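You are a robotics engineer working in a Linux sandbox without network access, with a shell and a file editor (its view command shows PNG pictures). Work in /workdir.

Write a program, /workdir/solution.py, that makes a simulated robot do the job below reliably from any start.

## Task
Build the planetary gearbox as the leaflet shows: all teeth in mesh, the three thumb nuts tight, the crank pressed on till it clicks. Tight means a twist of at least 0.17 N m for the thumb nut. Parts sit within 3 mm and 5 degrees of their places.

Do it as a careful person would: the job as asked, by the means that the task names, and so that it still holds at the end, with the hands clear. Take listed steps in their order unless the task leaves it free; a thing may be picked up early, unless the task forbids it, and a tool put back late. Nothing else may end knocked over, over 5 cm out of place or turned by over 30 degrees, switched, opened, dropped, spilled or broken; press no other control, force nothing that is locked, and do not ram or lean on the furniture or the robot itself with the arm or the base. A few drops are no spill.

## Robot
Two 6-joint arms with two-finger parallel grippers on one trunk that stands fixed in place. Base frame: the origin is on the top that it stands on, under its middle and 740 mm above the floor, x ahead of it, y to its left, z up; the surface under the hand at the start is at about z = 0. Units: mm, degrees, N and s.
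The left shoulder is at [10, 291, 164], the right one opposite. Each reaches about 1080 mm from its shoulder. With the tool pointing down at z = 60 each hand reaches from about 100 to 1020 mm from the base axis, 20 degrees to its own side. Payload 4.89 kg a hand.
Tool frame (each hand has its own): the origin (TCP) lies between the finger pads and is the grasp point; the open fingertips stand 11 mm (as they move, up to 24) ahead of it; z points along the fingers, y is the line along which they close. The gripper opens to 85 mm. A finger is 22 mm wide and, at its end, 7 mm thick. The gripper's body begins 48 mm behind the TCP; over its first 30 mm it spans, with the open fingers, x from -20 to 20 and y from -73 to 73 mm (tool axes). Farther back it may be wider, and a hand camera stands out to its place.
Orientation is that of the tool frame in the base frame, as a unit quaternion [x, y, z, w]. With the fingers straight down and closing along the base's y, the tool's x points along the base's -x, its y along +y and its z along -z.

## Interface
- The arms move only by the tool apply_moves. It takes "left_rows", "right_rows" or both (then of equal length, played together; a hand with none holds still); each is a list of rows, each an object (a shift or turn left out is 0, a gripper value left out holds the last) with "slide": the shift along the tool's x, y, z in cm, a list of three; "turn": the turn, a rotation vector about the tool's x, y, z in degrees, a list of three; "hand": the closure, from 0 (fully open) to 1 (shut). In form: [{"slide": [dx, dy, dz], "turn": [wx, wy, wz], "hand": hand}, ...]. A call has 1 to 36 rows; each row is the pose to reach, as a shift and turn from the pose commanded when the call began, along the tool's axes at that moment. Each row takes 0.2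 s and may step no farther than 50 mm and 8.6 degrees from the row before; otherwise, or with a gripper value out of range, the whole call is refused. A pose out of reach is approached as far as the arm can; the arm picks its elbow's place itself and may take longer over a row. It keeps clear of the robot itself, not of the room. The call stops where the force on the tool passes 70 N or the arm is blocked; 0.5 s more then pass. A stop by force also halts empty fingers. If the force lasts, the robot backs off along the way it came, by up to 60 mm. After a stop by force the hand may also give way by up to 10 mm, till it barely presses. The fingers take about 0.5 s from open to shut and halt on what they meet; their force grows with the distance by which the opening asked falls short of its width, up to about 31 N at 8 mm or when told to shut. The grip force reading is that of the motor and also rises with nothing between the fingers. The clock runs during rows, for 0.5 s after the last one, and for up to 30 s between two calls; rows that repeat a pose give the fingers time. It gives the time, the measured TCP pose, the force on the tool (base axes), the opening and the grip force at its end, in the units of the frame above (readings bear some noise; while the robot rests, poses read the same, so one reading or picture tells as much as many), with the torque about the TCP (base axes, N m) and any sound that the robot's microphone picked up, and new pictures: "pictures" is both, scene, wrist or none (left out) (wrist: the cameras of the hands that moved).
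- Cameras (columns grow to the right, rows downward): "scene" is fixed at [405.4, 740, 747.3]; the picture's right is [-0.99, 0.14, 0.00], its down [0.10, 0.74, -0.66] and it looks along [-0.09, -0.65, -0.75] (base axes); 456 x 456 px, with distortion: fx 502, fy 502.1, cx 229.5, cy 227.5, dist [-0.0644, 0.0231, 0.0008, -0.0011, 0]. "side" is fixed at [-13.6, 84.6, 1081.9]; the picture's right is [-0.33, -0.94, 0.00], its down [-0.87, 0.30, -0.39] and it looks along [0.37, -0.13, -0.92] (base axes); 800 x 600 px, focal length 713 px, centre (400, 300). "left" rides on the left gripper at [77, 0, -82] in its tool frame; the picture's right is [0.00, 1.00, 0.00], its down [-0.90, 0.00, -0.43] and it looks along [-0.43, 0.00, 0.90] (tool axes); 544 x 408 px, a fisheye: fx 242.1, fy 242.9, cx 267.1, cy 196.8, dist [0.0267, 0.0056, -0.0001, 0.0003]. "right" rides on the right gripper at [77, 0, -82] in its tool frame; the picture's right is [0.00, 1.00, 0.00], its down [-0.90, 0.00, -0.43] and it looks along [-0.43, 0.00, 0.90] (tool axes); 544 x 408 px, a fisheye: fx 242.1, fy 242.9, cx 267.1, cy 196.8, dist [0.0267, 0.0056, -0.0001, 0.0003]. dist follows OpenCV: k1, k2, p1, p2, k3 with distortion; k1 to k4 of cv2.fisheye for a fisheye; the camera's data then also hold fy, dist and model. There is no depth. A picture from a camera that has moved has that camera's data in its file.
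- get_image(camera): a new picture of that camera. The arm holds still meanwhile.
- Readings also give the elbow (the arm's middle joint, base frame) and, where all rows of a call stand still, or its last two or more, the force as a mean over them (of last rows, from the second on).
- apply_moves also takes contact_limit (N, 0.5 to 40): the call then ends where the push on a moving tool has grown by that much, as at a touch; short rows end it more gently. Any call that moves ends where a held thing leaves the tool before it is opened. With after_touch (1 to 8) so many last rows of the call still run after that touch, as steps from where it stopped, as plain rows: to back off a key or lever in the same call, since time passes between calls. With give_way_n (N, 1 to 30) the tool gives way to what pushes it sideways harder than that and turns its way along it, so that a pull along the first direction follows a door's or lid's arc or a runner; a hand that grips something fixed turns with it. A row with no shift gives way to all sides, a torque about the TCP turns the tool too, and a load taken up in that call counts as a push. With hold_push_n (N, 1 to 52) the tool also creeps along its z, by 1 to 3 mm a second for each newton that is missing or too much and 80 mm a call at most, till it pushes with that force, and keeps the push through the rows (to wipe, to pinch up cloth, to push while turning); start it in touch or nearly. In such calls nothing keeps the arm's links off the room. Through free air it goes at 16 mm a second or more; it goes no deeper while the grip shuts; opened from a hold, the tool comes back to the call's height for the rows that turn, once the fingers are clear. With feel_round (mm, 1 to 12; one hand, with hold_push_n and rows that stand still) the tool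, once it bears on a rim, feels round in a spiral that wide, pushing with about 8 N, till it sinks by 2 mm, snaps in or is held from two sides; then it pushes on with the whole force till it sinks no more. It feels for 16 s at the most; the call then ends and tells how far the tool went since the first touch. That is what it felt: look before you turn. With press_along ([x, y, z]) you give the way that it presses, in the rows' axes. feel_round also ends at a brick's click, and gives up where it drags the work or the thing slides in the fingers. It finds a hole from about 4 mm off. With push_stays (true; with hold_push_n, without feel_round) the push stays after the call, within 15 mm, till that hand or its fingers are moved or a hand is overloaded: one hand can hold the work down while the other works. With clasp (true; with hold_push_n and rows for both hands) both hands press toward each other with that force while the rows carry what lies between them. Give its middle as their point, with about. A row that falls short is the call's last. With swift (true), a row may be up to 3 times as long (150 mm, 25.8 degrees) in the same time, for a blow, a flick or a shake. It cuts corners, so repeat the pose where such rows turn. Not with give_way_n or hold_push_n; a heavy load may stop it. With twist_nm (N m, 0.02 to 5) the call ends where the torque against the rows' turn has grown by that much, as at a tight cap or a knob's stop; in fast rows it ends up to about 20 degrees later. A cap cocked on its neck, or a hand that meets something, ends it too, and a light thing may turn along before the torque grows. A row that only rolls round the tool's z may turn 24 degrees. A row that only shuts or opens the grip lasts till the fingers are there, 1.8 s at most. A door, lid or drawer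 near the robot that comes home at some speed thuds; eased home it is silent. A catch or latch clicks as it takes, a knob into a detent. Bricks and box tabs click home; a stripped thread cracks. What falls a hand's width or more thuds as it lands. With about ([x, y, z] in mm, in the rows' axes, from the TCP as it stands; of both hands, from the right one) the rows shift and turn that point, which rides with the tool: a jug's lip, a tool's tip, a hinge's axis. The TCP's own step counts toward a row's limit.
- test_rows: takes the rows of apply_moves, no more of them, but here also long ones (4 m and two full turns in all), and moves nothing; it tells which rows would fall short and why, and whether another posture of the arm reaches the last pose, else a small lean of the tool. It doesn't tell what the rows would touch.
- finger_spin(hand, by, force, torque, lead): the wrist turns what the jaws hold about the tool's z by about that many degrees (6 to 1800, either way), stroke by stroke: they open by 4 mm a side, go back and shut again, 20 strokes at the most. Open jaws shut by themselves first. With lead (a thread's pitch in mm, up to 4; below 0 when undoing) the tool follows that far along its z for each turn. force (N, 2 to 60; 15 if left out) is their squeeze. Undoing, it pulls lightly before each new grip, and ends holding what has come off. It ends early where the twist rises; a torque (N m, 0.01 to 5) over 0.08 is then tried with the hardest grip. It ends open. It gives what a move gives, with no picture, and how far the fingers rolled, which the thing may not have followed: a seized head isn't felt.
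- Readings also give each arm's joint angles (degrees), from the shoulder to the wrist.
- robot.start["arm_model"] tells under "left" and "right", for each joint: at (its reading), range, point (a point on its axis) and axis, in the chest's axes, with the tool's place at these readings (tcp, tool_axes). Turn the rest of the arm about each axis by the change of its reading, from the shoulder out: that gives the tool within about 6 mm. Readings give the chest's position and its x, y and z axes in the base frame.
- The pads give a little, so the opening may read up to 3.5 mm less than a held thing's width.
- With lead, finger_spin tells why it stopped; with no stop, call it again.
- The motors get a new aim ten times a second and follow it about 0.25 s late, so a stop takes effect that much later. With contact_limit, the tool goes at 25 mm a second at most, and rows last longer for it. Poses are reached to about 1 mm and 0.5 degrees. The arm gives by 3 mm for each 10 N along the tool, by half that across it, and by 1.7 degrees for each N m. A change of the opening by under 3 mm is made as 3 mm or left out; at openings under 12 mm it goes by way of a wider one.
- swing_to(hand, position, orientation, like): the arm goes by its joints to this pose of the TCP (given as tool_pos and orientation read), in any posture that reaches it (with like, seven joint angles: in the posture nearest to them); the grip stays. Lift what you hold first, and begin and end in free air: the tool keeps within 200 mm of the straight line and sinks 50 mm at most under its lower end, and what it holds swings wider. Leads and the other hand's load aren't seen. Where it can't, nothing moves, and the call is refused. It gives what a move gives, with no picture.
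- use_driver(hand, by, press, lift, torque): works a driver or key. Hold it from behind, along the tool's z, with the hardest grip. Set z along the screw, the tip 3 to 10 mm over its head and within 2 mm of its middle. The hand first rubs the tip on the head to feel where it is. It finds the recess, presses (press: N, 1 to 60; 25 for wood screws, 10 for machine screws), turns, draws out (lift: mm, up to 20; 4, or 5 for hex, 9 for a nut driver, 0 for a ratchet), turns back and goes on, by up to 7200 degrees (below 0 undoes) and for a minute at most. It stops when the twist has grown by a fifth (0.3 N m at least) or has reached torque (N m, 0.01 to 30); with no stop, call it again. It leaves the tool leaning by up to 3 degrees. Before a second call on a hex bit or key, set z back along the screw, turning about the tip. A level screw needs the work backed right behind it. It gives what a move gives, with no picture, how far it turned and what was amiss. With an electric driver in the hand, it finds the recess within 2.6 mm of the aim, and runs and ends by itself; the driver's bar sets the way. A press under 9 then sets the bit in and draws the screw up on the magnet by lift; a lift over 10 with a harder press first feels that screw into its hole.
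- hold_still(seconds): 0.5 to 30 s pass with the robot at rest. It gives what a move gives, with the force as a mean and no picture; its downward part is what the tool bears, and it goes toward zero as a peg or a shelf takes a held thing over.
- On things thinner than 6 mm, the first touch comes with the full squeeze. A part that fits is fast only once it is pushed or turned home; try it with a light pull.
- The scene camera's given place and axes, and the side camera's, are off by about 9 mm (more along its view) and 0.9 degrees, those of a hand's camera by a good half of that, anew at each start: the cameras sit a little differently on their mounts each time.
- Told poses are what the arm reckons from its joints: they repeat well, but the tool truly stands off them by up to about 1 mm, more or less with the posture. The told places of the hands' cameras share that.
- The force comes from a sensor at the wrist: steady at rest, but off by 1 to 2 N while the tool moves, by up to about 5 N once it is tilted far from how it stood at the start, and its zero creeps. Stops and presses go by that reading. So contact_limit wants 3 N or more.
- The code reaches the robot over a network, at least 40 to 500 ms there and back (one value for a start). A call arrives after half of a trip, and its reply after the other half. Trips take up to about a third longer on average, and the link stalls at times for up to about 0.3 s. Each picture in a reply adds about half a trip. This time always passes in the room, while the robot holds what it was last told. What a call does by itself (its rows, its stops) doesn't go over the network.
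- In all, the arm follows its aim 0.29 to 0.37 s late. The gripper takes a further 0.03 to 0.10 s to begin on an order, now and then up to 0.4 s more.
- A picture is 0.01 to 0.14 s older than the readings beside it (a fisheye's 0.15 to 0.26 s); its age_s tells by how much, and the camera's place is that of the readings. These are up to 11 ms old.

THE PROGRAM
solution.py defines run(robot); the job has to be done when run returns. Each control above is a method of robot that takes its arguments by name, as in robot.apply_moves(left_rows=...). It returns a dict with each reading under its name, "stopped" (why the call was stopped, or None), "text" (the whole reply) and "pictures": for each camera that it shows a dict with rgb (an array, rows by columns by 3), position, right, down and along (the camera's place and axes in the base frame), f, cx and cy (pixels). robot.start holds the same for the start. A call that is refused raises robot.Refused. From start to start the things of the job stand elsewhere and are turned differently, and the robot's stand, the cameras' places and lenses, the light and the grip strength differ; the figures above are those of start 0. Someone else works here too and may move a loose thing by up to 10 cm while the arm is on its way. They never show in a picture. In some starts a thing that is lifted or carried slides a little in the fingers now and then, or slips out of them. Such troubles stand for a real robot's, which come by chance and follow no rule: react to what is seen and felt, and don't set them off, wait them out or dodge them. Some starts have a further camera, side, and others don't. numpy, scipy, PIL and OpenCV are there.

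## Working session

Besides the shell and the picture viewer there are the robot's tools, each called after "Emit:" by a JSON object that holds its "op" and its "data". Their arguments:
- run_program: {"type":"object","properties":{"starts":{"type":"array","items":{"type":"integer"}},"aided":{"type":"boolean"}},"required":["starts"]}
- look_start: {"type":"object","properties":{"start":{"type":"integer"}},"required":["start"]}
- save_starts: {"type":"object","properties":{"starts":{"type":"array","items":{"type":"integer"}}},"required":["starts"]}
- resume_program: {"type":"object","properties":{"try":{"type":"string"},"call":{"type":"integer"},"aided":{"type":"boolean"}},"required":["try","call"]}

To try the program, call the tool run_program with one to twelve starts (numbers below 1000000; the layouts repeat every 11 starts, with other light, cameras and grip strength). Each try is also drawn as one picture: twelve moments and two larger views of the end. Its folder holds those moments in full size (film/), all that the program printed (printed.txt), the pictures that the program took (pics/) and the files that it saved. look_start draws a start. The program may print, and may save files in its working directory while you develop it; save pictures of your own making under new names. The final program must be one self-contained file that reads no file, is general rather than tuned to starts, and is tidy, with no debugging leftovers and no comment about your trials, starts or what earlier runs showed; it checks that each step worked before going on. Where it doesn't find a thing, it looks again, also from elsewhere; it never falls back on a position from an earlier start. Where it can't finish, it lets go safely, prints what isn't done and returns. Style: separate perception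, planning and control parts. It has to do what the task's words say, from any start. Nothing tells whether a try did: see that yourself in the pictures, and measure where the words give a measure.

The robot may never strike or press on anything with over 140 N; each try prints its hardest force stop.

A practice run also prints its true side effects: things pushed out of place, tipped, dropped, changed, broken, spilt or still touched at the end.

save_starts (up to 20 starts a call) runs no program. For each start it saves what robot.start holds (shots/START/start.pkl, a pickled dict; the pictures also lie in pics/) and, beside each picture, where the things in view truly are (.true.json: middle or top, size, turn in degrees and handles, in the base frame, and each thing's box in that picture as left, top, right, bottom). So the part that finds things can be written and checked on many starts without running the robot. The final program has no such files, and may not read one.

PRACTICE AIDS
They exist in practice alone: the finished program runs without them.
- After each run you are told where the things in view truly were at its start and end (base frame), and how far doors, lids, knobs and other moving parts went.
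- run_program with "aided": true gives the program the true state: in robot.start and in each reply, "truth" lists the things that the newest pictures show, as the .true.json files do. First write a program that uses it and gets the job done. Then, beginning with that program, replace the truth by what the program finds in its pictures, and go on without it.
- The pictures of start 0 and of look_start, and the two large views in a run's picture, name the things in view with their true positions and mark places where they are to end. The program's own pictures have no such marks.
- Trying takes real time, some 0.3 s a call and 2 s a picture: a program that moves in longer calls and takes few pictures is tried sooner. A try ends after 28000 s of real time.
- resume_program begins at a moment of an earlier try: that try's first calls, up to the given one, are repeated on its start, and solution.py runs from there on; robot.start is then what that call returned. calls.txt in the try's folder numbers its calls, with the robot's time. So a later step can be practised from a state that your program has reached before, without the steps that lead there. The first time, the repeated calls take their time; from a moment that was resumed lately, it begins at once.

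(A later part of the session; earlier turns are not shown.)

```bash
cd /workdir && sed -n 1001,1460p solution.py
```

```text
        total, weight = 0.0, 0.05
        for view in views:
            pixels = view.project(points)
            trust = sample(view.free, pixels) * (300.0 / np.linalg.norm(points - view.eye, axis=-1)) ** 3
            total, weight = total + trust * sample(view.likeness('paper'), pixels), weight + trust
        maps.append(total / weight)
    half = LEAFLET_WIDTH / 2
    edge = [(0, (0, y), (1, 0)) for y in np.linspace(-half + 10, half - 10, 12)]
    edge += [(k, (ups[k] * LEAFLET_DEPTH + 8, side * half), (0, -side)) for k in range(len(ups)) for side in (-1, 1)]

    def contrast(turn):
        total = 0.0
        for level, point, inward in edge:
            inner, outer = (transform(upright(0, 0, 0, turn), (*np.add(point, depth * np.array(inward)), 0))[:2] / cell
                            for depth in (5.0, -5.0))
            inside, outside = (np.roll(maps[level], -np.round(shift).astype(int), (0, 1)) for shift in (inner, outer))
            total = total + np.clip(inside - outside, -0.2, 0.3) + 0.1 * inside
        return total[:-40, 70:-70]

    turn = max(np.arange(-25.0, 25.1, 1.0), key=lambda turn: contrast(turn).max())
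    scores = contrast(turn)
    row, column = np.unravel_index(scores.argmax(), scores.shape)
    return upright(xs[row], ys[column + 70], 0, turn)


def leaflet_balls(leaflet):
    """The leaflet's face and the foot behind it."""
    across = np.linspace(-LEAFLET_WIDTH / 2, LEAFLET_WIDTH / 2, 30)[:, None]
    face = leaflet_points(across, np.linspace(0.0, 1.0, 22))
    foot = leaflet_points(across, np.linspace(0.0, LEAFLET_FOOT / LEAFLET_DEPTH, 12)) * (1, 1, 0)
    return balls_at(transform(leaflet, np.concatenate([face, foot], 1)), 11.0)


class Scene:
    """What is known of where the things are."""

    def __init__(self, leaflet):
        self.leaflet = leaflet_balls(leaflet)
        self.base = None
        self.parts = []

    def loose(self, kind):
        return [part for part in self.parts if part.kind is kind and not part.mounted]

    def mounted(self, kind=None):
        return [part for part in self.parts if part.mounted and kind in (None, part.kind)]

    def gearbox(self):
        return [Thing(BASE, self.base), Thing(STUDS, self.base), *self.mounted()] if self.base is not None else []

    def things(self):
        return self.gearbox() + [part for part in self.parts if not part.mounted]

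    def without(self, part):
        return [thing for thing in self.things() if thing is not part]

    def _move_gearbox(self, start, end):
        """Moves the base and all that is mounted in the way that takes one pose to another."""
        motion = end @ inverse(start)
        self.base = levelled(motion @ self.base, 0.0)
        for part in self.mounted():
            part.pose = levelled(motion @ part.pose, part.pose[2, 3])

    def _turn_carrier(self, carrier, end):
        """Gives the carrier a new pose; the planets go with it and roll in the ring."""
        turn = wrap(yaw_of(end) - yaw_of(carrier.pose))
        for planet in self.mounted(PLANET):
            planet.pose = upright(*(end @ inverse(carrier.pose) @ planet.pose)[:3, 3], yaw_of(planet.pose) - 2.0 * turn)
        carrier.pose = end

    def _count_teeth(self, views, held, most):
        """The ring's teeth look the same after a turn by one of them. Turns the gearbox by that number of teeth,
        up to `most` either way, at which the lugs and what sits on them fit best."""
        ring = self.mounted(RING)[0]

        def merit(teeth):
            turn = turned_about(np.eye(4), ring.pose[:3, 3], teeth * RING_PITCH * UP)
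            things = [Thing(part.kind, turn @ part.pose) for part in self.mounted() if part.kind in (RING, BRIDGE, NUT)]
            points = np.vstack([borne_out(thing, view, [other for other in things if other is not thing] + held)
                                for thing in things for view in views])
            on_lugs = np.linalg.norm(points[:, :2] - ring.pose[:2, 3], axis=1) > STUD_CIRCLE - 5.0
            return on_lugs.sum() + 25 * (teeth == 0)

        merits = {teeth: merit(teeth) for teeth in range(-most, most + 1)}
        self._move_gearbox(ring.pose, ring.pose @ upright(0, 0, 0, RING_PITCH * max(merits, key=merits.get)))

    def track(self, views, load=None):
        """Follows the gearbox, which slides easily on the table, and the parts that can turn in it. Returns
        whether the views show them near where they were."""
        held = [Thing(load.kind, view.tool @ load.pose) for view in views if load]

        def fitted(kinds, start, shift, turn, reaches):
            others = [part for part in self.mounted() if part.kind not in kinds] + held
            fit = refine(kinds, start, views, (shift, shift, 0.5, 0.01, 0.01, turn), others, reaches)
            return levelled(fit.pose, start[2, 3]) if fit.support > 0.5 and fit.count > 40 else None

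        wide, narrow = (10, 5, 3, 2), (4, 3, 2)
        if not self.mounted():
            placed = fitted([BASE, STUDS], self.base, 10.0, 0.01, wide)
            if placed is None or flat_distance(placed[:3, 3], self.base[:3, 3]) > 3.0:
                return False
            self.base = placed
        for ring in self.mounted(RING):
            placed = fitted([RING], ring.pose, 10.0, 5.0, wide)
            if placed is None:
                return False
            self._move_gearbox(ring.pose, placed)
            self._count_teeth(views, held, 2)
            if not self.mounted(SPACER):        # the studs have a little play in the ring
                placed = fitted([BASE, STUDS], at_height(ring.pose, 0.0), 0.3, 0.1, narrow)
                self.base = at_height(ring.pose, 0.0) if placed is None else placed
        for carrier in self.mounted(CARRIER) if load and load.kind in (PLANET, SUN) else []:
            placed = fitted([CARRIER], carrier.pose, 1.0, 4.0, (6, 3, 2))
            if placed is None:
                return load.kind is SUN
            self._turn_carrier(carrier, placed)
        for sun in [] if self.mounted(BRIDGE) else self.mounted(SUN):
            placed = fitted([SUN], sun.pose, 1.0, 4.0, narrow)
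            sun.pose = sun.pose if placed is None else placed
        return True

    def find_gearbox(self, view):
        """Looks for the gearbox in a wide circle round where it was, and for how it and its carrier are turned."""
        if not self.mounted():
            plate = locate(BASE, self.base[:3, 3], [view], 130.0)
            if plate.support > 0.4:
                self.base = upright(*plate.pose[:2, 3], 0.0, yaw_of(self.base))
            return
        ring = self.mounted(RING)[0]
        found = match_silhouette(RING, ring.pose, view, 130.0)[1]
        for _ in range(2):
            self._move_gearbox(ring.pose, found)
            turn = best_turn(self.mounted(RING) + self.mounted(BRIDGE) + self.mounted(NUT), ring.pose[:3, 3], [view])
            self._move_gearbox(ring.pose, ring.pose @ upright(0, 0, 0, turn))
            found = match_silhouette(RING, ring.pose, view, 8.0)[1]
        others = [part for part in self.mounted() if part is not ring]
        fit = refine([RING], found, [view], (5, 5, 0.5, 0.01, 0.01, 5), others)
        self._move_gearbox(ring.pose, levelled(fit.pose, ring.pose[2, 3]))
        self._count_teeth([view], [], 6)
        for carrier in self.mounted(CARRIER):
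            turn = best_turn([carrier, *self.mounted(PLANET)], ring.pose[:3, 3], [view])
            self._turn_carrier(carrier, carrier.pose @ upright(0, 0, 0, turn))

    def find(self, kind, views):
        """Groups of sightings of this kind of part on the open table, the surest first."""
        others = [thing for thing in self.things() if thing.kind is not kind or thing.mounted]
        taken = np.vstack([thing.points[:, :2] for thing in others] + [self.leaflet[:, :2]])
        found = [sighting for view in views for sighting in sightings(kind, view)
                 if sighting.place[0] > 10.0 and in_sight(view.eye, sighting.place, self.leaflet)
                 and np.linalg.norm(taken - sighting.place[:2], axis=1).min() > 11.0]
        return [group for group in grouped(found) if sum(sighting.weight for sighting in group) > 0.45]

    def missing(self, kind):
        return kind.count - len(self.mounted(kind)) - len(self.loose(kind))

    def known_to(self, views):
        """The views, told of all the things whose places are known. The bridge's dark bore would pass for a spacer."""
        bores = balls_at([transform(bridge.pose, 10.0 * UP) for bridge in self.loose(BRIDGE)], 12.0)
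        return [view.knowing(self.things(), np.vstack([self.leaflet, bores])) for view in views]

    def hiding_places(self):
        """Points over the table and over the gearbox where a lost part's middle may be."""
        table = np.array(list(itertools.product(np.arange(0.0, 700.0, 5.0), np.arange(-650.0, 650.0, 5.0), [10.0])))
        near = table[np.linalg.norm(table[:, :2] - self.base[:2, 3], axis=1) < 110.0]
        return np.vstack([table] + [near + rise * UP for rise in np.arange(6.0, 75.0, 6.0)])

    def update(self, views, doubtful=True):
        """Notes the loose parts that the views show, and forgets those whose places they show to be bare."""
        for kind in LOOSE_KINDS:
            unseen = self.loose(kind)
            for group in self.find(kind, views)[:kind.count - len(self.mounted(kind))]:
                part = min(unseen, key=lambda part: flat_distance(part.centre, group[0].place), default=None)
                if part is not None and flat_distance(part.centre, group[0].place) < 14.0:
                    unseen.remove(part)
                    continue
                fit = locate(kind, group[0].place, [group[0].view])
                if self.missing(kind) > 0 or (fit.support > 0.6 and all(
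                        flat_distance(part.centre, Thing(kind, fit.pose).centre) > 10.0 for part in self.loose(kind))):
                    self.parts.append(Thing(kind, fit.pose, doubtful=doubtful))
            for part in unseen:
                if any(self._bare(part, view) for view in views):
                    self.parts.remove(part)

    def _bare(self, part, view):
        """Whether the view shows the part's place from near by, with nothing of its colour there."""
        pixels = view.project(part.points)
        return bool(view.sees(part.points).all() and view.pixels_per_mm(part.centre) > 0.55
                    and in_sight(view.eye, part.centre, np.vstack([view.screens, self.leaflet]))
                    and sample(view.likeness(part.kind.colour), pixels).mean() < 0.1
                    and sample(view.likeness('table'), pixels).mean() > 0.8)


# ======================================================================================================
# Planning
# ======================================================================================================

class Chain:
    """Kinematics of one arm with its elbow up. The left arm is the mirror image of the right one."""

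    def __init__(self, model, chest):
        points, axes = np.array(model['point']) + chest, np.array(model['axis'])
        self.side = float(np.sign(points[0, 1]))
        self.mirror = np.diag([1.0, -self.side, 1.0, 1.0])
        self.foot = points[0]
        self.upper, self.fore = (np.linalg.norm(np.cross(points[b] - points[a], axes[1])) for a, b in ((1, 3), (3, 4)))
        self.offset = abs((points[5] - points[0]) @ axes[1])
        self.wrist = abs((points[6] - points[5]) @ axes[5])
        self.hand = abs((np.array(model['tcp']) + chest - points[5]) @ axes[6])
        self.limits = np.delete(np.array(model['range'], float), 2, 0) + (1.5, -1.5)
        self.limits[4] = 25.0, 155.0        # away from the wrist's singular postures

    def _frames(self, joints):
        steps = [pose(transform(self.mirror, self.foot), (0, 0, joints[0])),
                 pose((0, self.offset, 0), (0, joints[1], 0)),
                 pose((0, 0, self.upper), (0, joints[2], 0)),
                 pose((0, 0, self.fore), (0, -joints[3], 0)),
                 pose((self.wrist, 0, 0), (90.0 - joints[4], 0, 0)),
                 pose((0, 0, -self.hand), (0, 180, 0)) @ pose(turn=(0, 0, joints[5]))]
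        return [self.mirror @ frame @ self.mirror for frame in itertools.accumulate(steps, np.matmul)]

    def tool(self, joints):
        return self._frames(joints)[-1]

    def joints(self, tool):
        """Joint angles that give this tool pose, or None."""
        tool = self.mirror @ tool @ self.mirror
        along = tool[:3, 2]
        wrist = tool[:3, 3] - self.hand * along - transform(self.mirror, self.foot)
        radius = np.hypot(wrist[0], wrist[1])
        if radius < self.offset + 10.0:
            return None
        swing = bearing(wrist) - np.degrees(np.arcsin(self.offset / radius))
        ahead, across = heading(swing), heading(swing + 90.0)
        link = unit(np.cross(along, across))
        out, up = (wrist - self.wrist * link) @ ahead, (wrist - self.wrist * link)[2]
        cosine = (out ** 2 + up ** 2 - self.upper ** 2 - self.fore ** 2) / (2 * self.upper * self.fore)
        if abs(cosine) > 0.97:
            return None
        elbow = np.arccos(cosine)
        shoulder = np.arctan2(out, up) - np.arctan2(self.fore * np.sin(elbow), self.upper + self.fore * cosine)
        joints = np.degrees([0.0, shoulder, elbow, shoulder + elbow + np.arctan2(link[2], link @ ahead),
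                             np.arccos(along @ across), np.arctan2(link @ tool[:3, 1], -link @ tool[:3, 0])])
        joints[0], joints[3] = wrap(swing), wrap(joints[3] - 100.0) + 100.0
        return joints if np.all((self.limits[:, 0] < joints) & (joints < self.limits[:, 1])) else None

    def balls(self, joints):
        """The links as balls: those from the pedestal to the elbow, and those from there to the wrist."""
        turret, upper, fore, first, second, _ = self._frames(joints)
        inward = -self.side
        near = [beads(turret, (0, 0, 30 - self.foot[2]), (0, 0, 40 - self.foot[2]), 76),
                beads(turret, (0, 0, -70), (0, 0, 15), 60), beads(turret, (0, 0, 0), (0, inward * 155, 0), 60),
                beads(upper, (0, 0, 0), (0, 0, self.upper), 50),
                beads(fore, (0, -inward * 130, 0), (0, 15 * inward, 0), 57)]
        far = [beads(fore, (0, -inward * 127, 200), (0, -inward * 127, self.fore), 39),
               beads(first, (0, -inward * 145, 0), (0, 0, 0), 40), beads(first, (-10, 0, 0), (self.wrist, 0, 0), 40),
               beads(second, (0, 0, 20), (0, 0, -100), 40)]
        return np.vstack(near), np.vstack(far)


# ---- Keeping clear -----------------------------------------------------------------------------------

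CAMERA_AND_PLUG = np.array([((38.0, -17.0, -126.0), (100.0, 17.0, -75.0)),
                            ((-56.0, -25.0, -122.0), (-38.0, 25.0, -77.0))])
CAMERA_PLACE = np.array([77.0, 0.0, -82.0])
TRUNK = beads(np.eye(4), (0, 0, 0), (0, 0, 350), 38)
HOVER = 45.0                # height over a grip from which the hand goes straight down
TRAVEL_HEIGHTS = (112.0, 140.0, 180.0, 250.0, 330.0)        # over any loose part, wherever it may have got to
SLANTS = np.vstack([np.zeros(3)] + [aside * heading(np.arange(0.0, 360.0, 45.0)) for aside in (60.0, 130.0)])
CORNERS = np.array(list(itertools.product((0, 1), repeat=3)))


def hand_boxes(opening):
    return np.concatenate([gripper_boxes(opening), CAMERA_AND_PLUG])


def lowest(boxes, frame):
    return transform(frame, boxes[:, CORNERS, np.arange(3)])[..., 2].min()


def box_gap(boxes, frame, balls, ample=15.0):
    """Least distance between boxes given in a frame and balls, or `ample` where it is greater."""
    points, reach = frame[:3, :3].T @ (balls[:, :3] - frame[:3, 3]).T, balls[:, 3] + ample
    low, high = boxes[:, 0, :, None], boxes[:, 1, :, None]
    near = ((points > low.min(0) - reach) & (points < high.max(0) + reach)).all(0)
    points = np.ascontiguousarray(points[:, near])
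    outside = np.maximum(low - points, points - high)
    distance = np.sqrt((np.maximum(outside, 0.0) ** 2).sum(1)) + np.minimum(outside.max(1), 0.0)
    return (distance - balls[near, 3]).min(initial=ample)


def ball_gap(these, those):
    return (cdist(these[:, :3], those[:, :3]) - these[:, 3, None] - those[:, 3]).min(initial=np.inf)


def line(start, end, step=40.0, turn_step=8.0):
    """Poses from after `start` to `end` on a straight line."""
    shift, turn = end[:3, 3] - start[:3, 3], turn_of(end @ inverse(start))
    count = int(np.ceil(max(np.linalg.norm(shift) / step, np.linalg.norm(turn) / turn_step, 0.5)))
    return [shifted(turned_about(start, start[:3, 3], share * turn), share * shift)
            for share in np.arange(1, count + 1) / count]


def nearest_on_path(path, tool):
    poses = path[:1] + [step for a, b in itertools.pairwise(path) for step in line(a, b, 0.1, 0.1)]
    return min(poses, key=lambda step: np.linalg.norm((step - tool)[:3, 3]) + turn_between(step, tool))


def sweep(chain, start, end):
    """Poses from after `start` to `end`, with all joints moving evenly; None if either is out of reach."""
    first, last = chain.joints(start), chain.joints(end)
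    if first is None or last is None:
        return None
    poses = [chain.tool(joints) for joints in np.linspace(first, last, 13)]
    longest = max(len(line(a, b, 3.0, 0.6)) for a, b in itertools.pairwise(poses))
    return [chain.tool(joints) for joints in np.linspace(first, last, longest + 1)[1:]]


class Room:
    """What one arm has to keep clear of: the table, the things on it, the other arm and its own links."""

    def __init__(self, chain, things, leaflet, other_arm, dead_ends=()):
        self.chain, self.leaflet = chain, leaflet
        self.dead_ends = dead_ends      # tool poses to or from which no path has been found
        self.robot = np.vstack([TRUNK, other_arm])
        self.other_arm = other_arm
        self.things = np.vstack([leaflet] + [balls_at(thing.points, 1.0) for thing in things])

    def gap(self, tool, opening, load=None):
        """How far the hand and its load (a thing in the tool's frame) stay from the table and the things.
        Minus infinity where the arm cannot take the pose."""
        joints = self.chain.joints(tool)
        if joints is None:
            return -np.inf
        (near, far), boxes = self.chain.balls(joints), hand_boxes(opening)
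        robot = np.vstack([near, self.robot])
        if (ball_gap(far, near) < 45.0 or ball_gap(near, self.other_arm) < 30.0 or (far[:, 2] - far[:, 3]).min() < 20.0
                or ball_gap(far, np.vstack([self.robot, self.leaflet])) < 25.0
                or box_gap(boxes, tool, robot, 25.0) < 23.0):
            return -np.inf
        gap = min(lowest(boxes, tool), box_gap(boxes, tool, self.things))
        if load is not None:
            box, frame = np.array([(load.kind.solid.low, load.kind.solid.high)]), tool @ load.pose
            gap = min(gap, lowest(box, frame), box_gap(box, frame, self.things),
                      10.0 + (cdist(transform(tool, load.points[::8]), robot[:, :3]) - robot[:, 3]).min())
        return gap

    def allows(self, tool, opening, rise=HOVER):
        """Whether the hand can come straight down to this pose from `rise` above it."""
        if any(flat_distance(tool[:3, 3], end[:3, 3]) < 8.0 and turn_between(tool, end) < 20.0
               for end in self.dead_ends):
            return False
        return all(self.gap(shifted(tool, share * rise * UP), opening) > least
                   for share, least in ((0.0, 0.4), (1.0, 6.0), (0.5, 1.0), (0.2, 0.4)))

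    def allows_spin(self, tool, opening):
        """Whether the wrist can make its strokes of half a turn, clockwise from this pose."""
        poses = [tool @ pose(turn=(0, 0, turn)) for turn in np.arange(0.0, 181.0, 15.0)]
        return (all(self.gap(step, opening) > 0.4 for step in poses)
                and np.ptp([self.chain.joints(step)[5] for step in poses]) < 181.0)

    def ascents(self, stop, height, shifts, opening, load):
        """Straight ways from a pose up to this height. Where one is very near something, it does not get nearer."""
        for shift in shifts:
            top = shifted(at_height(stop, max(stop[2, 3], height)), shift)
            way = [stop] + ([] if np.allclose(stop, top, atol=0.1) else line(stop, top, 20.0 if shift.any() else 40.0))
            gaps = (self.gap(tool, opening, load) for tool in way)
            if all(after > min(3.0, before) - 0.1 for before, after in itertools.pairwise(gaps)):
                yield way

    def routes(self, start, goal, opening, load=None):
        """Clear paths from start to goal, the lowest first: up, across by the joints, and down. Next to the leaflet
        or the arm's own foot, the ways up and down may have to slant."""
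        if self.gap(goal, opening) <= 0.0:
            return
        midway = tool_down(self.chain.foot * (1, 1, 0) + (350.0, -100.0 * self.chain.side, 0.0))
        heights = (0.0, 60.0, 90.0) * (flat_distance(start[:3, 3], goal[:3, 3]) < 90.0) + TRAVEL_HEIGHTS
        for shifts, via, height in itertools.product((SLANTS[:1], SLANTS), ([], [midway]), heights):
            ways = (itertools.islice(self.ascents(stop, height, shifts, opening, load), 3) for stop in (start, goal))
            for up, down in itertools.product(*ways):
                stops = [up[-1], *(at_height(stop, height) for stop in via), down[-1]]
                sweeps = [sweep(self.chain, a, b) for a, b in itertools.pairwise(stops)]
                least = np.clip(min(self.gap(way[-1], opening, load) for way in (up, down)) - 1.0, 0.0, 12.0)
                if all(poses and all(self.gap(tool, opening, load) > least for tool in poses) for poses in sweeps):
                    yield up[1:] + sum(sweeps, []) + down[-2::-1]

    def viewpoints(self, point, yaw, distance, opening, load=None, slant=5.0):
        """Tool poses from which the camera sees the point from about this distance, the fittest first.
        `slant` is how far toward the fingers the line of sight should lie from the tool's z."""
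        options = itertools.product(np.arange(-180.0, 180.0, 30.0), (0.0, -20.0, -40.0, 20.0),
                                    (0.0, 12.0, 24.0, -15.0), (1.0, 1.25, 1.6))
        for turn, lean, more, farther in sorted(options, key=lambda option: np.abs(option) @ (0.01, 0.06, 0.04, 2.5)):
            angle = np.radians(slant + more)
            tool = tool_down((0, 0, 0), yaw + turn, lean)
            sight = farther * distance * tool[:3, :3] @ (-np.sin(angle), 0.0, np.cos(angle))
            tool = shifted(tool, point - sight - tool[:3, :3] @ CAMERA_PLACE)
            if slant + more < 31.0 and self.gap(tool, opening, load) > 10.0:
                screens = np.vstack([self.chain.balls(self.chain.joints(tool))[0], self.other_arm, self.leaflet])
                if in_sight(point - sight, point - 0.2 * sight, screens + (0, 0, 0, 15.0)):
                    yield tool


# ---- Grips -------------------------------------------------------------------------------------------

@dataclass
class Handle:
    """A place to grip a part: an upright line midway between the pads, and the yaws that the tool may have there."""
    place: np.ndarray
    bottom: float
    top: float
    width: float
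    yaws: tuple
    for_mounting: bool = False
    turn: tuple = (0, 0, 0)     # of the axes in which the handle is given, from the part's own

    @property
    def half_length(self):
        return (self.top - self.bottom) / 2

    def tool(self, yaw, lean=0.0):
        """The tool pose, in the part's frame, that has the handle's middle right between the fingertips."""
        middle = self.place + (self.bottom + self.half_length) * UP
        return pose(turn=self.turn) @ tool_down(middle, yaw, lean) @ pose(-fingertip_reach(self.width) * UP)


def across_faces(height, radius):
    """The handle for a part that lies on its side, with a pad on either end."""
    return Handle(np.array([0.0, height / 2, 0.0]), -radius, radius, height, (0.0, 180.0), turn=(90, 0, 0))


ALL_ROUND = tuple(np.arange(0.0, 360.0, 15.0))
CENTRE = np.zeros(3)
HANDLES = {
    RING: [Handle(57.25 * heading(stud + offset), 3.0, 20.0, 12.0, (stud + offset - 90.0, stud + offset + 90.0), True)
           for stud in STUD_ANGLES for offset in (35.0, 45.0, 55.0, 65.0, 75.0, 85.0)],
    CARRIER: [Handle(30.0 * heading(angle), 1.5, 8.0, 20.0, (angle,), True) for angle in PIN_ANGLES]
    + [Handle(30.0 * heading(angle), 1.5, 8.0, 20.0, (angle + 180.0,)) for angle in PIN_ANGLES]
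    + [Handle(place, 10.0, 27.0, 10.0, ALL_ROUND) for place in PIN_PLACES],
    PLANET: [Handle(CENTRE, 13.5, 24.0, 20.0, ALL_ROUND, True), Handle(CENTRE, 0.5, 11.5, 40.5, ALL_ROUND),
             across_faces(24.0, 9.0)],
    SUN: [Handle(CENTRE, 25.0, 41.0, 18.0, ALL_ROUND, True), Handle(CENTRE, 13.5, 29.0, 18.0, ALL_ROUND),
          Handle(CENTRE, 0.5, 11.5, 40.5, ALL_ROUND)],
    SPACER: [Handle(CENTRE, 2.0, 15.0, 15.0, ALL_ROUND, True), across_faces(15.0, 7.0)],
    BRIDGE: [Handle(CENTRE, 6.5, 14.0, 31.0, ALL_ROUND, True)]
    + [Handle(reach * heading(angle), 0.5, 5.0, 17.5, (angle, angle + 180.0))
       for angle in STUD_ANGLES for reach in (35.0, 52.0)],
    NUT: [Handle(CENTRE, 3.0, 13.0, 23.5, ALL_ROUND, True), across_faces(13.0, 7.0)],
    CRANK: [Handle(CENTRE, 2.0, 12.0, 24.0, (0.0, 180.0), True),
            Handle(np.array([37.8, 0.0, 0.0]), 16.0, 36.0, 14.0, ALL_ROUND),
            Handle(np.array([0.0, 6.0, 0.0]), -9.0, 9.0, 12.0, (0.0, 180.0), turn=(90, 0, 0))],
}
PAD_PLACES = np.array(list(itertools.product(np.arange(-12.0, 12.1, 1.5), [0.0], np.arange(-4.0, 9.1, 1.0))))


@dataclass(eq=False)
class Grip:
    tool: np.ndarray        # in the part's frame
    width: float
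    cost: float = 0.0
    play: float = 12.0      # how much wider than the part the fingers are opened
```

```bash
cd /workdir && sed -n 1461,1900p solution.py
```

```text
    @property
    def opening(self):
        return self.width + self.play


def mounting_grips(kind):
    return [Grip(handle.tool(yaw) @ pose(handle.half_length * UP), handle.width)
            for handle in HANDLES[kind] if handle.for_mounting for yaw in handle.yaws]


def placings(handle, tool, frames):
    """Shifts of the tool, each with its cost, that bring enough of the handle between the pads and keep the hand off
    the table with the part in any of the frames: the best one, and the best two that reach less far down."""
    along = (inverse(tool) @ pose(turn=handle.turn))[:3, 2] * np.linspace(-1, 1, 21)[:, None] * handle.half_length
    from_tip = along - PAD_PLACES[:, None]
    covered = ((np.abs(from_tip[..., 0]) < 10.2) & (from_tip[..., 2] < -0.7)).mean(1) * 2 * handle.half_length
    boxes = hand_boxes(handle.width + 2.0)
    heights = [lowest(boxes, frame @ tool) + PAD_PLACES @ (frame @ tool)[2, :3] for frame in frames]
    costs = 8.0 / np.clip(covered, 0.1, 12.0) + np.abs(PAD_PLACES[:, 0]) / 12.0 + np.abs(PAD_PLACES[:, 2] - 4.0) / 40.0
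    usable = (covered > 3.0) & (np.min(heights, 0) > 1.3)
    for _ in range(3):
        if usable.any():
            best = np.where(usable, costs, np.inf).argmin()
            yield PAD_PLACES[best], costs[best]
            usable &= heights[0] > heights[0][best] + 2.0


def moving_grips(part, way):
    """Grips that fit the part and clear the table both as it lies and as it would lie in the given way."""
    own, frames = balls_at(part.kind.solid.sparse, 0.0), (part.pose, way)
    for handle in HANDLES[part.kind]:
        level = [yaw for yaw in handle.yaws if all(abs((frame @ handle.tool(yaw))[2, 1]) < 0.35 for frame in frames)]
        for yaw, lean in itertools.product(level, np.arange(-180.0, 180.0, 5.0)):
            tool = handle.tool(yaw, lean)
            ups = [(frame @ tool)[2, :3] for frame in frames]
            if all(-0.72 < up[0] < 0.87 and up[2] < 0 for up in ups):
                slant = sum((up[0] / 0.6) ** 2 + (up[0] / 0.7) ** 6 + (up[1] / 0.15) ** 2 for up in ups)
                for shift, cost in placings(handle, tool, frames):
                    if box_gap(hand_boxes(handle.width + 2.0), tool @ pose(shift), own) > 0.7:
                        yield Grip(tool @ pose(shift), handle.width, slant + cost)
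                        yield Grip(tool @ pose(shift), handle.width, slant + cost + 2.0, play=5.0)


# ---- Where the parts go ------------------------------------------------------------------------------

SEAT_HEIGHTS = {RING: 10.0, CARRIER: 10.0, PLANET: 18.0, SUN: 18.0, SPACER: 30.0, BRIDGE: 45.0, NUT: 50.0, CRANK: 59.0}


def vacant(places, parts):
    return [place for place in places if all(flat_distance(place, part.pose[:3, 3]) > 10.0 for part in parts)]


def seats(kind, scene):
    """The poses, all alike, in which the next part of this kind may sit in the gearbox."""
    base, height = scene.base, SEAT_HEIGHTS[kind]
    centre = base[:2, 3]
    if kind in (RING, CARRIER, BRIDGE):
        return [upright(*centre, height, yaw_of(base) + turn) for turn in (0.0, 120.0, 240.0)]
    turns = np.arange(0.0, 360.0, TOOTH_PITCH)
    if kind in (SPACER, NUT):
        places = vacant(transform(base, STUD_PLACES), scene.mounted(kind))
        return [upright(*place[:2], height, turn) for place in places for turn in turns]
    if kind is CRANK:
        sun = scene.mounted(SUN)[0].pose
        return [upright(*sun[:2, 3], height, yaw_of(sun) + turn) for turn in turns[::3]]
    # The ring has three times a planet's teeth and the sun as many, which sets their turns by the carrier's.
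    ring, carrier = yaw_of(scene.mounted(RING)[0].pose), scene.mounted(CARRIER)[0].pose
    orbit = yaw_of(carrier) + PIN_ANGLES[0] - ring
    if kind is SUN:
        return [upright(*centre, height, ring + TOOTH_PITCH / 2 + 4.0 * orbit + turn) for turn in turns]
    places = vacant(transform(carrier, PIN_PLACES), scene.mounted(PLANET))
    return [upright(*place[:2], height, ring - 2.0 * orbit + turn) for place in places for turn in turns]


def nearest_seat(kind, scene, frame):
    return min(seats(kind, scene), key=lambda seat: flat_distance(seat[:3, 3], frame[:3, 3])
               + abs(wrap(yaw_of(seat) - yaw_of(frame))) / 10.0)


def free_places(part, scene):
    """Points on the table before the robot with room all round for the part and the hand, the best first."""
    taken = np.vstack([thing.points[::6, :2] for thing in scene.things() if thing is not part] + [scene.leaflet[:, :2]])
    places = np.array(list(itertools.product(np.arange(160.0, 521.0, 20.0), np.arange(-440.0, 441.0, 20.0))))
    spare = cdist(places, taken).min(1) - part.kind.solid.radius
    cost = np.linalg.norm(places - part.centre[:2], axis=1) / 250.0 - np.minimum(spare, 70.0) / 25.0
    chosen = []
    for index in np.argsort(cost):
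        if spare[index] > 22.0 and all(flat_distance(places[index], place) > 35.0 for place in chosen):
            chosen.append(places[index])
    return chosen


@dataclass
class Plan:
    hand: str
    grip: Grip
    goal: np.ndarray        # the part's pose when it is let go
    mounts: bool


def strain(chain, tool):
    """How near the arm is to the ends of its range; it does not reach far over to the other arm's side."""
    joints = chain.joints(tool)
    if joints is None or tool[1, 3] * chain.side < -230.0:
        return np.inf
    return (joints[5] / 150.0) ** 4 + ((joints[2] - 120.0) / 45.0) ** 4


def seatings(kind, goals, rooms):
    """For each hand and grip, the goals into which they can set a part of this kind."""
    verdicts, found = {}, {}
    for (hand, room), grip, goal in itertools.product(rooms.items(), mounting_grips(kind), goals):
        tool = goal @ grip.tool
        posture = hand, *np.round(tool[:2, 3]), round(tool_yaw(tool)) % 360
        if posture not in verdicts:
            verdicts[posture] = (strain(room.chain, tool) < np.inf and room.allows(tool, grip.width + 7.0, 80.0)
                                 and (kind is not NUT or room.allows_spin(tool, grip.opening)))
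        if verdicts[posture]:
            found.setdefault((hand, grip), []).append(goal)
    return found


def plan_mounting(start, choices, rooms, tools):
    """The best of the seatings by which an upright part can be taken from where it stands, or None."""
    options = []
    for (hand, grip), goals in choices.items():
        chain, pick = rooms[hand].chain, start @ grip.tool
        cost = strain(chain, pick) + flat_distance(pick[:3, 3], chain.foot) / 100.0
        cost += abs(wrap(tool_yaw(pick) - tool_yaw(tools[hand]))) / 90.0
        cost += flat_distance(pick[:3, 3], tools[hand][:3, 3]) / 400.0
        if cost < np.inf:
            costs = [strain(chain, goal @ grip.tool) + abs(wrap(yaw_of(goal) - yaw_of(start))) / 180.0
                     + flat_distance(goal[:3, 3], start[:3, 3]) / 50.0 for goal in goals]
            options.append((cost + min(costs), Plan(hand, grip, goals[int(np.argmin(costs))], True)))
    return next((plan for _, plan in sorted(options, key=lambda option: option[0])
                 if rooms[plan.hand].allows(start @ plan.grip.tool, plan.grip.opening)), None)


def moves(part, ways, places, rooms, tools):
    """Plans by which the part can be put down on the table in one of the ways; a few for each good grip."""
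    options = []
    for way in ways:
        for grip, (hand, room) in itertools.product(moving_grips(part, way), rooms.items()):
            pick = part.pose @ grip.tool
            cost = grip.cost + strain(room.chain, pick) + flat_distance(pick[:3, 3], room.chain.foot) / 150.0
            options.append((cost + abs(wrap(tool_yaw(pick) - tool_yaw(tools[hand]))) / 180.0, hand, grip, way))
    feasible = (option[1:] for option in sorted(options, key=lambda option: option[0])[:1200]
                if option[0] < np.inf and rooms[option[1]].allows(part.pose @ option[2].tool, option[2].opening))
    for hand, grip, way in itertools.islice(feasible, 8):
        room, turn = rooms[hand], tool_yaw(part.pose @ grip.tool) - tool_yaw(way @ grip.tool)
        turned = [upright(0, 0, 0, turn + more) @ way for more in (0.0, -45.0, 45.0, -90.0, 90.0, -135.0, 135.0)]
        centred = [shifted(goal, Thing(part.kind, goal).centre * (-1, -1, 0)) for goal in turned]
        goals = (shifted(goal, (*place, 0.0)) for place in places for goal in centred)
        goals = itertools.islice((goal for goal in goals if strain(room.chain, goal @ grip.tool) < 1.0), 400)
        for goal in itertools.islice((goal for goal in goals if room.allows(goal @ grip.tool, grip.width + 12.0)), 20):
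            yield Plan(hand, grip, goal, False)


def righting_ways(part):
    """Upright; and where that is more of a turn than the wrist can give, tipped by so little that the part comes to
    stand when it is let go."""
    tilt, axis = tilt_of(part.pose), unit(np.cross(part.pose[2, :3], UP))
    ways = [np.eye(4)]
    for tip in (15.0, 28.0, 45.0, 58.0) if 100.0 < tilt < 170.0 else ():
        ups = np.array([pose(turn=turn * axis)[2, :3] for turn in np.arange(0.0, tip + 12.0, 4.0)])
        if 70.0 < tilt - tip < 106.0 and np.all(np.diff(part.kind.solid.mass_heights(ups)) > 0):
            ways.append(on_table(part.kind, pose(turn=tip * axis)))
    return ways


def can_turn_on(part, rooms):
    """Whether a hand can take the part as it lies and stand it up, or at least lay it on its side."""
    ways = righting_ways(part) + [way for way in fallen_poses(part.kind) if tilt_of(way) < tilt_of(part.pose) - 30.0]
    grips = itertools.islice((grip for way in ways for grip in moving_grips(part, way)), 0, 400, 4)
    return any(strain(room.chain, part.pose @ grip.tool) < 1.0 and room.allows(part.pose @ grip.tool, grip.width + 22.0)
               for grip in grips for room in rooms.values())


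def plan_step(part, scene, rooms, tools):
    """How to mount the part, or else how to put it down so that it can be mounted, or turned further, or got at."""
    kind = part.kind
    choices = seatings(kind, seats(kind, scene), rooms)
    mounting = partial(plan_mounting, choices=choices, rooms=rooms, tools=tools)
    plan = mounting(part.pose) if part.standing else None
    if plan is not None or not choices:
        return plan
    places = free_places(part, scene)
    handy = list(itertools.islice((place for place in places
                                   if any(mounting(upright(*place, 0.0, yaw)) for yaw in (0, 90, 180, 270))), 25))
    for way in righting_ways(part):
        for plan in itertools.islice(moves(part, [way], handy, rooms, tools), 100):
            if mounting(levelled(plan.goal, 0.0)):
                return plan
    fallen = [equivalents(kind, way) for way in sorted(fallen_poses(kind), key=tilt_of) if tilt_of(way) < 170.0]
    for ways in fallen + [[on_table(kind, part.pose)]]:
        plans = list(itertools.islice(moves(part, ways, places, rooms, tools), 20))
        plan = next((plan for plan in plans if can_turn_on(Thing(kind, plan.goal), rooms)), None)
        if plan is not None:
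            return plan
    return plans[0] if plans else None


# ======================================================================================================
# Control
# ======================================================================================================

THREAD_PITCH = 1.0
NUT_TORQUE = 0.23           # enough over what counts as tight, and under what would swing the loose base round


class Setback(Exception):
    """A step did not go as planned; it may be tried again."""


class Arm:
    """One arm with its gripper, camera and wrist sensor."""
    MOST_ROWS = 36

    def __init__(self, robot, hand):
        self.robot, self.hand = robot, hand
        self.chain = Chain(robot.start['arm_model'][hand], np.array(robot.start['chest position']))
        self._read(robot.start)
        self.aim = self.tool        # the pose last commanded, from which the rows of a call count
        self.mount = Mount(inverse(self.tool) @ camera_pose(self._picture()))

    def _read(self, reply):
        self.reply = reply
        self.tool = pose(reply[self.hand + '_tool_pos'])
        self.tool[:3, :3] = Rotation.from_quat(reply[self.hand + '_orientation']).as_matrix()
        self.opening = reply[self.hand + '_grip_width']
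        self.burden = -reply[self.hand + '_contact_force'][2]
        self.joints = np.delete(reply[self.hand + '_joint angles'], 2)

    def _call(self, control, **arguments):
        try:
            return control(**arguments)
        except self.robot.Refused as refusal:
            raise Setback(f'the {self.hand} arm refused an order ({refusal})') from refusal

    def _picture(self):
        return self._call(self.robot.get_image, camera=self.hand)['pictures'][self.hand]

    def _rows(self, poses, **extras):
        rows, turn = [], np.zeros(3)
        for target in poses:
            step = inverse(self.aim) @ target
            turn = continued(turn_of(step), turn)
            rows.append(dict(slide=(step[:3, 3] / 10).tolist(), turn=turn.tolist(), **extras))
        return {self.hand + '_rows': rows}

    def reaches(self, path):
        """Whether the robot finds the whole path within reach and clear of itself."""
        spaced = path[::-1][::len(path) // self.MOST_ROWS + 1][::-1]
        return 'fall short' not in self._call(self.robot.test_rows, **self._rows(spaced))['text']

    def follow(self, path, closure=None, **options):
        """Moves through the poses. Returns whether the arm got to the end without being stopped."""
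        extras = {} if closure is None else {'hand': float(np.clip(closure, 0.0, 1.0))}
        for first in range(0, len(path), self.MOST_ROWS):
            poses = path[first:first + self.MOST_ROWS]
            self._read(self._call(self.robot.apply_moves, **self._rows(poses, **extras), **options))
            if self.reply['stopped'] or 'out of reach' in self.reply['text']:
                self._halt(poses)
                return False
            self.aim = poses[-1]
        return True

    def _halt(self, poses):
        """Notes the pose that stays commanded after a call has ended early."""
        if "row's line" in self.reply['text']:
            self.aim = nearest_on_path([self.aim, *poses], self.tool)
        else:
            self.aim = self.tool
        if 'left the tool' in self.reply['text']:
            raise Setback(f'a part slipped out of the {self.hand} hand')

    def travel(self, path, opening=None):
        """Moves through free air and comes to rest."""
        if not self.follow(path + path[-1:] * 2, None if opening is None else 1.0 - opening / 85.0):
            raise Setback(f'the {self.hand} arm was stopped on its way')
        # The arm lands round the commanded pose at random; what is left over time is an error in `aim`.
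        shift, turn = (self.tool - self.aim)[:3, 3], turn_of(self.tool @ inverse(self.aim))
        share = 1.0 if max(np.linalg.norm(shift), np.linalg.norm(turn)) > 1.2 else 0.3
        self.aim = shifted(turned_about(self.aim, self.aim[:3, 3], share * turn), share * shift)

    def rise_to(self, z):
        for _ in range(2):
            if self.aim[2, 3] < z - 2.0:
                self.travel(line(self.aim, at_height(self.aim, z), 12.0))

    def feel(self, goal, limit, step):
        """Moves straight toward the goal till the push grows by `limit`. Returns whether it got there."""
        return self.follow(line(self.aim, goal, step), contact_limit=limit)

    def push(self, force):
        """Pushes along the fingers with this force. Returns whether that made something click."""
        self.follow([self.aim] * 8, hold_push_n=force)
        self.aim = self.tool
        return any(sound in str(self.reply.get('heard')) for sound in ('snap', 'click'))

    def feel_round(self):
        """Pushes lightly while feeling for a hole. Returns whether the held part sank or is held by one."""
        self.follow([self.aim] * 8, hold_push_n=9.0, feel_round=2.5)
        self.aim = self.tool
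        return 'sank' in (self.reply['stopped'] or '')

    def spin(self, by):
        """Turns a nut down its thread. Returns whether it has the twist asked for."""
        self._read(self._call(self.robot.finger_spin, hand=self.hand, by=by, torque=NUT_TORQUE, lead=THREAD_PITCH))
        self.aim = self.tool
        return 'torque asked for' in (self.reply['stopped'] or '')

    def set_opening(self, opening):
        self.follow([self.aim], 1.0 - opening / 85.0)

    def shut(self):
        self.follow([self.aim], 1.0)

    def holds(self, width):
        return -3.5 < self.opening - width < 2.5

    def look(self, screens):
        return View(self._picture(), self.mount, self.tool, self.opening, screens)


# ======================================================================================================
# The job
# ======================================================================================================

STEPS = (RING, CARRIER, PLANET, PLANET, PLANET, SUN, SPACER, SPACER, SPACER, BRIDGE, NUT, NUT, NUT, CRANK)
MOST_SETBACKS, MOST_ROUNDS = 9, 30      # for each step
SURVEY_HEIGHT = 330.0       # with the fingertips over the leaflet's top
SURVEY_STOPS = ((520, 330, 0), (540, 90, 0), (290, 90, -15), (320, 330, -15), (360, 540, 0))       # x, y, lean
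BASE_VIEWS = ((0, 0, 260, 0), (60, 35, 200, 10), (120, -35, 200, 0),        # yaw, aim aside, distance, slant
              (0, 0, 180, 15), (-60, -35, 200, 10), (-120, 35, 200, 0))
OVER_GEARBOX = 82.0         # height of a part's underside while the last pictures are taken
MESH_HEIGHT = 30.0          # where a gear's underside rests while its teeth stand on other teeth
CRANK_PUSHES = (32.0, 42.0)
TROUBLES = (Setback, ValueError, cv2.error)     # the last two come of pictures in which a fit has nothing to go by


@dataclass
class Fitting:
    """How a part goes down onto its seat."""
    entry: float                    # height of its underside where it first meets the gearbox
    rest: float                     # and where it comes to rest
    slack: float = 2.0              # how much higher it may seem to be then
    tries: tuple = ((0, 0, 0),)     # shifts in x and y and turns, for one try after the other
    centred: bool = True            # whether the hand is over its middle, so that it stays level when pushed


GEAR_TRIES = tuple((0, 0, turn) for turn in (0.0, 5.0, -5.0, 10.0, -10.0, 15.0))
POST_TRIES = ((0, 0, 0), (1.3, 0, 0), (-1.3, 0, 0), (0, 1.3, 0), (0, -1.3, 0))
STUD_TRIES = ((0, 0, 0), (0, 0, 1.2), (0, 0, -1.2))
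FITTINGS = {
    RING: Fitting(58.0, 10.0, tries=STUD_TRIES + POST_TRIES[1:], centred=False),
    CARRIER: Fitting(40.0, 10.0, tries=POST_TRIES, centred=False),
    PLANET: Fitting(38.0, 18.0, tries=GEAR_TRIES),
    SUN: Fitting(42.0, 18.0, tries=GEAR_TRIES),
    SPACER: Fitting(58.0, 30.0),
    BRIDGE: Fitting(69.0, 45.0, tries=STUD_TRIES),
    NUT: Fitting(58.0, 55.6, slack=1.0),
    CRANK: Fitting(70.0, 61.0, tries=((0, 0, 0), (0, 0, 6.0), (0, 0, -6.0))),
}


def is_seated(part, scene):
    """Whether a part sits where the next one of its kind belongs."""
    seat = nearest_seat(part.kind, scene, part.pose)
    return (flat_distance(seat[:3, 3], part.pose[:3, 3]) < 2.5 and tilt_of(part.pose) < 5.0
            and abs(part.pose[2, 3] - seat[2, 3]) < FITTINGS[part.kind].rest - seat[2, 3] + 2.5
            and (part.kind.period == 0 or abs(wrap(yaw_of(seat) - yaw_of(part.pose))) < 8.0))


@dataclass(eq=False)
class Load:
    """A part in a hand."""
    arm: Arm
    kind: Kind
    grip: Grip
    pose: np.ndarray        # in the tool's frame
    seen: np.ndarray        # the same as the camera makes it out, which is a little off
    places: list            # poses in which it can be put down, the last being the one in which it was found

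    @property
    def points(self):
        return Thing(self.kind, self.pose).points

    @property
    def height(self):
        return (self.arm.tool @ self.pose)[2, 3]

    def tool_for(self, place):
        return place @ inverse(self.pose)


class Job:
    def __init__(self, robot):
        self.arms = {hand: Arm(robot, hand) for hand in HANDS}
        self.scene = None
        self.calibrated = False
        self.load = None
        self.lost_at = None         # where to begin looking for a missing part
        self.rounds, self.setbacks, self.dead_ends = Counter(), Counter(), defaultdict(list)        # for each step

    # ---- Moving and looking --------------------------------------------------------------------------

    def other(self, arm):
        return next(other for other in self.arms.values() if other is not arm)

    @staticmethod
    def parking(arm):
        return tool_down((480.0, 520.0 * arm.chain.side, SURVEY_HEIGHT))

    @staticmethod
    def links(arm, tool):
        joints = arm.chain.joints(tool)
        hand = beads(tool, (0, 0, -30), (0, 0, -90), 85)
        return np.vstack([*arm.chain.balls(arm.joints if joints is None else joints), hand])

    def room(self, arm, without=None, other_parked=False):
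        other = self.other(arm)
        return Room(arm.chain, self.scene.without(without), self.scene.leaflet,
                    self.links(other, self.parking(other) if other_parked else other.aim),
                    self.dead_ends[self.progress, arm.hand])

    def route(self, arm, goal, opening=None):
        routes = self.room(arm).routes(arm.aim, goal, max(arm.opening, opening or 0.0), self.load)
        return next((path for path in itertools.islice(routes, 8) if arm.reaches(path)), None)

    def go(self, arm, goal, opening=None):
        """Takes the hand to the goal by a clear path."""
        path = self.route(arm, goal, opening)
        if path is None:
            raise self.stuck(arm, goal)
        arm.travel(path, opening)

    def stuck(self, arm, *goals):
        """Notes the ends of a path that was not found, so that the next plan does without them."""
        self.dead_ends[self.progress, arm.hand] += [*goals, arm.aim]
```

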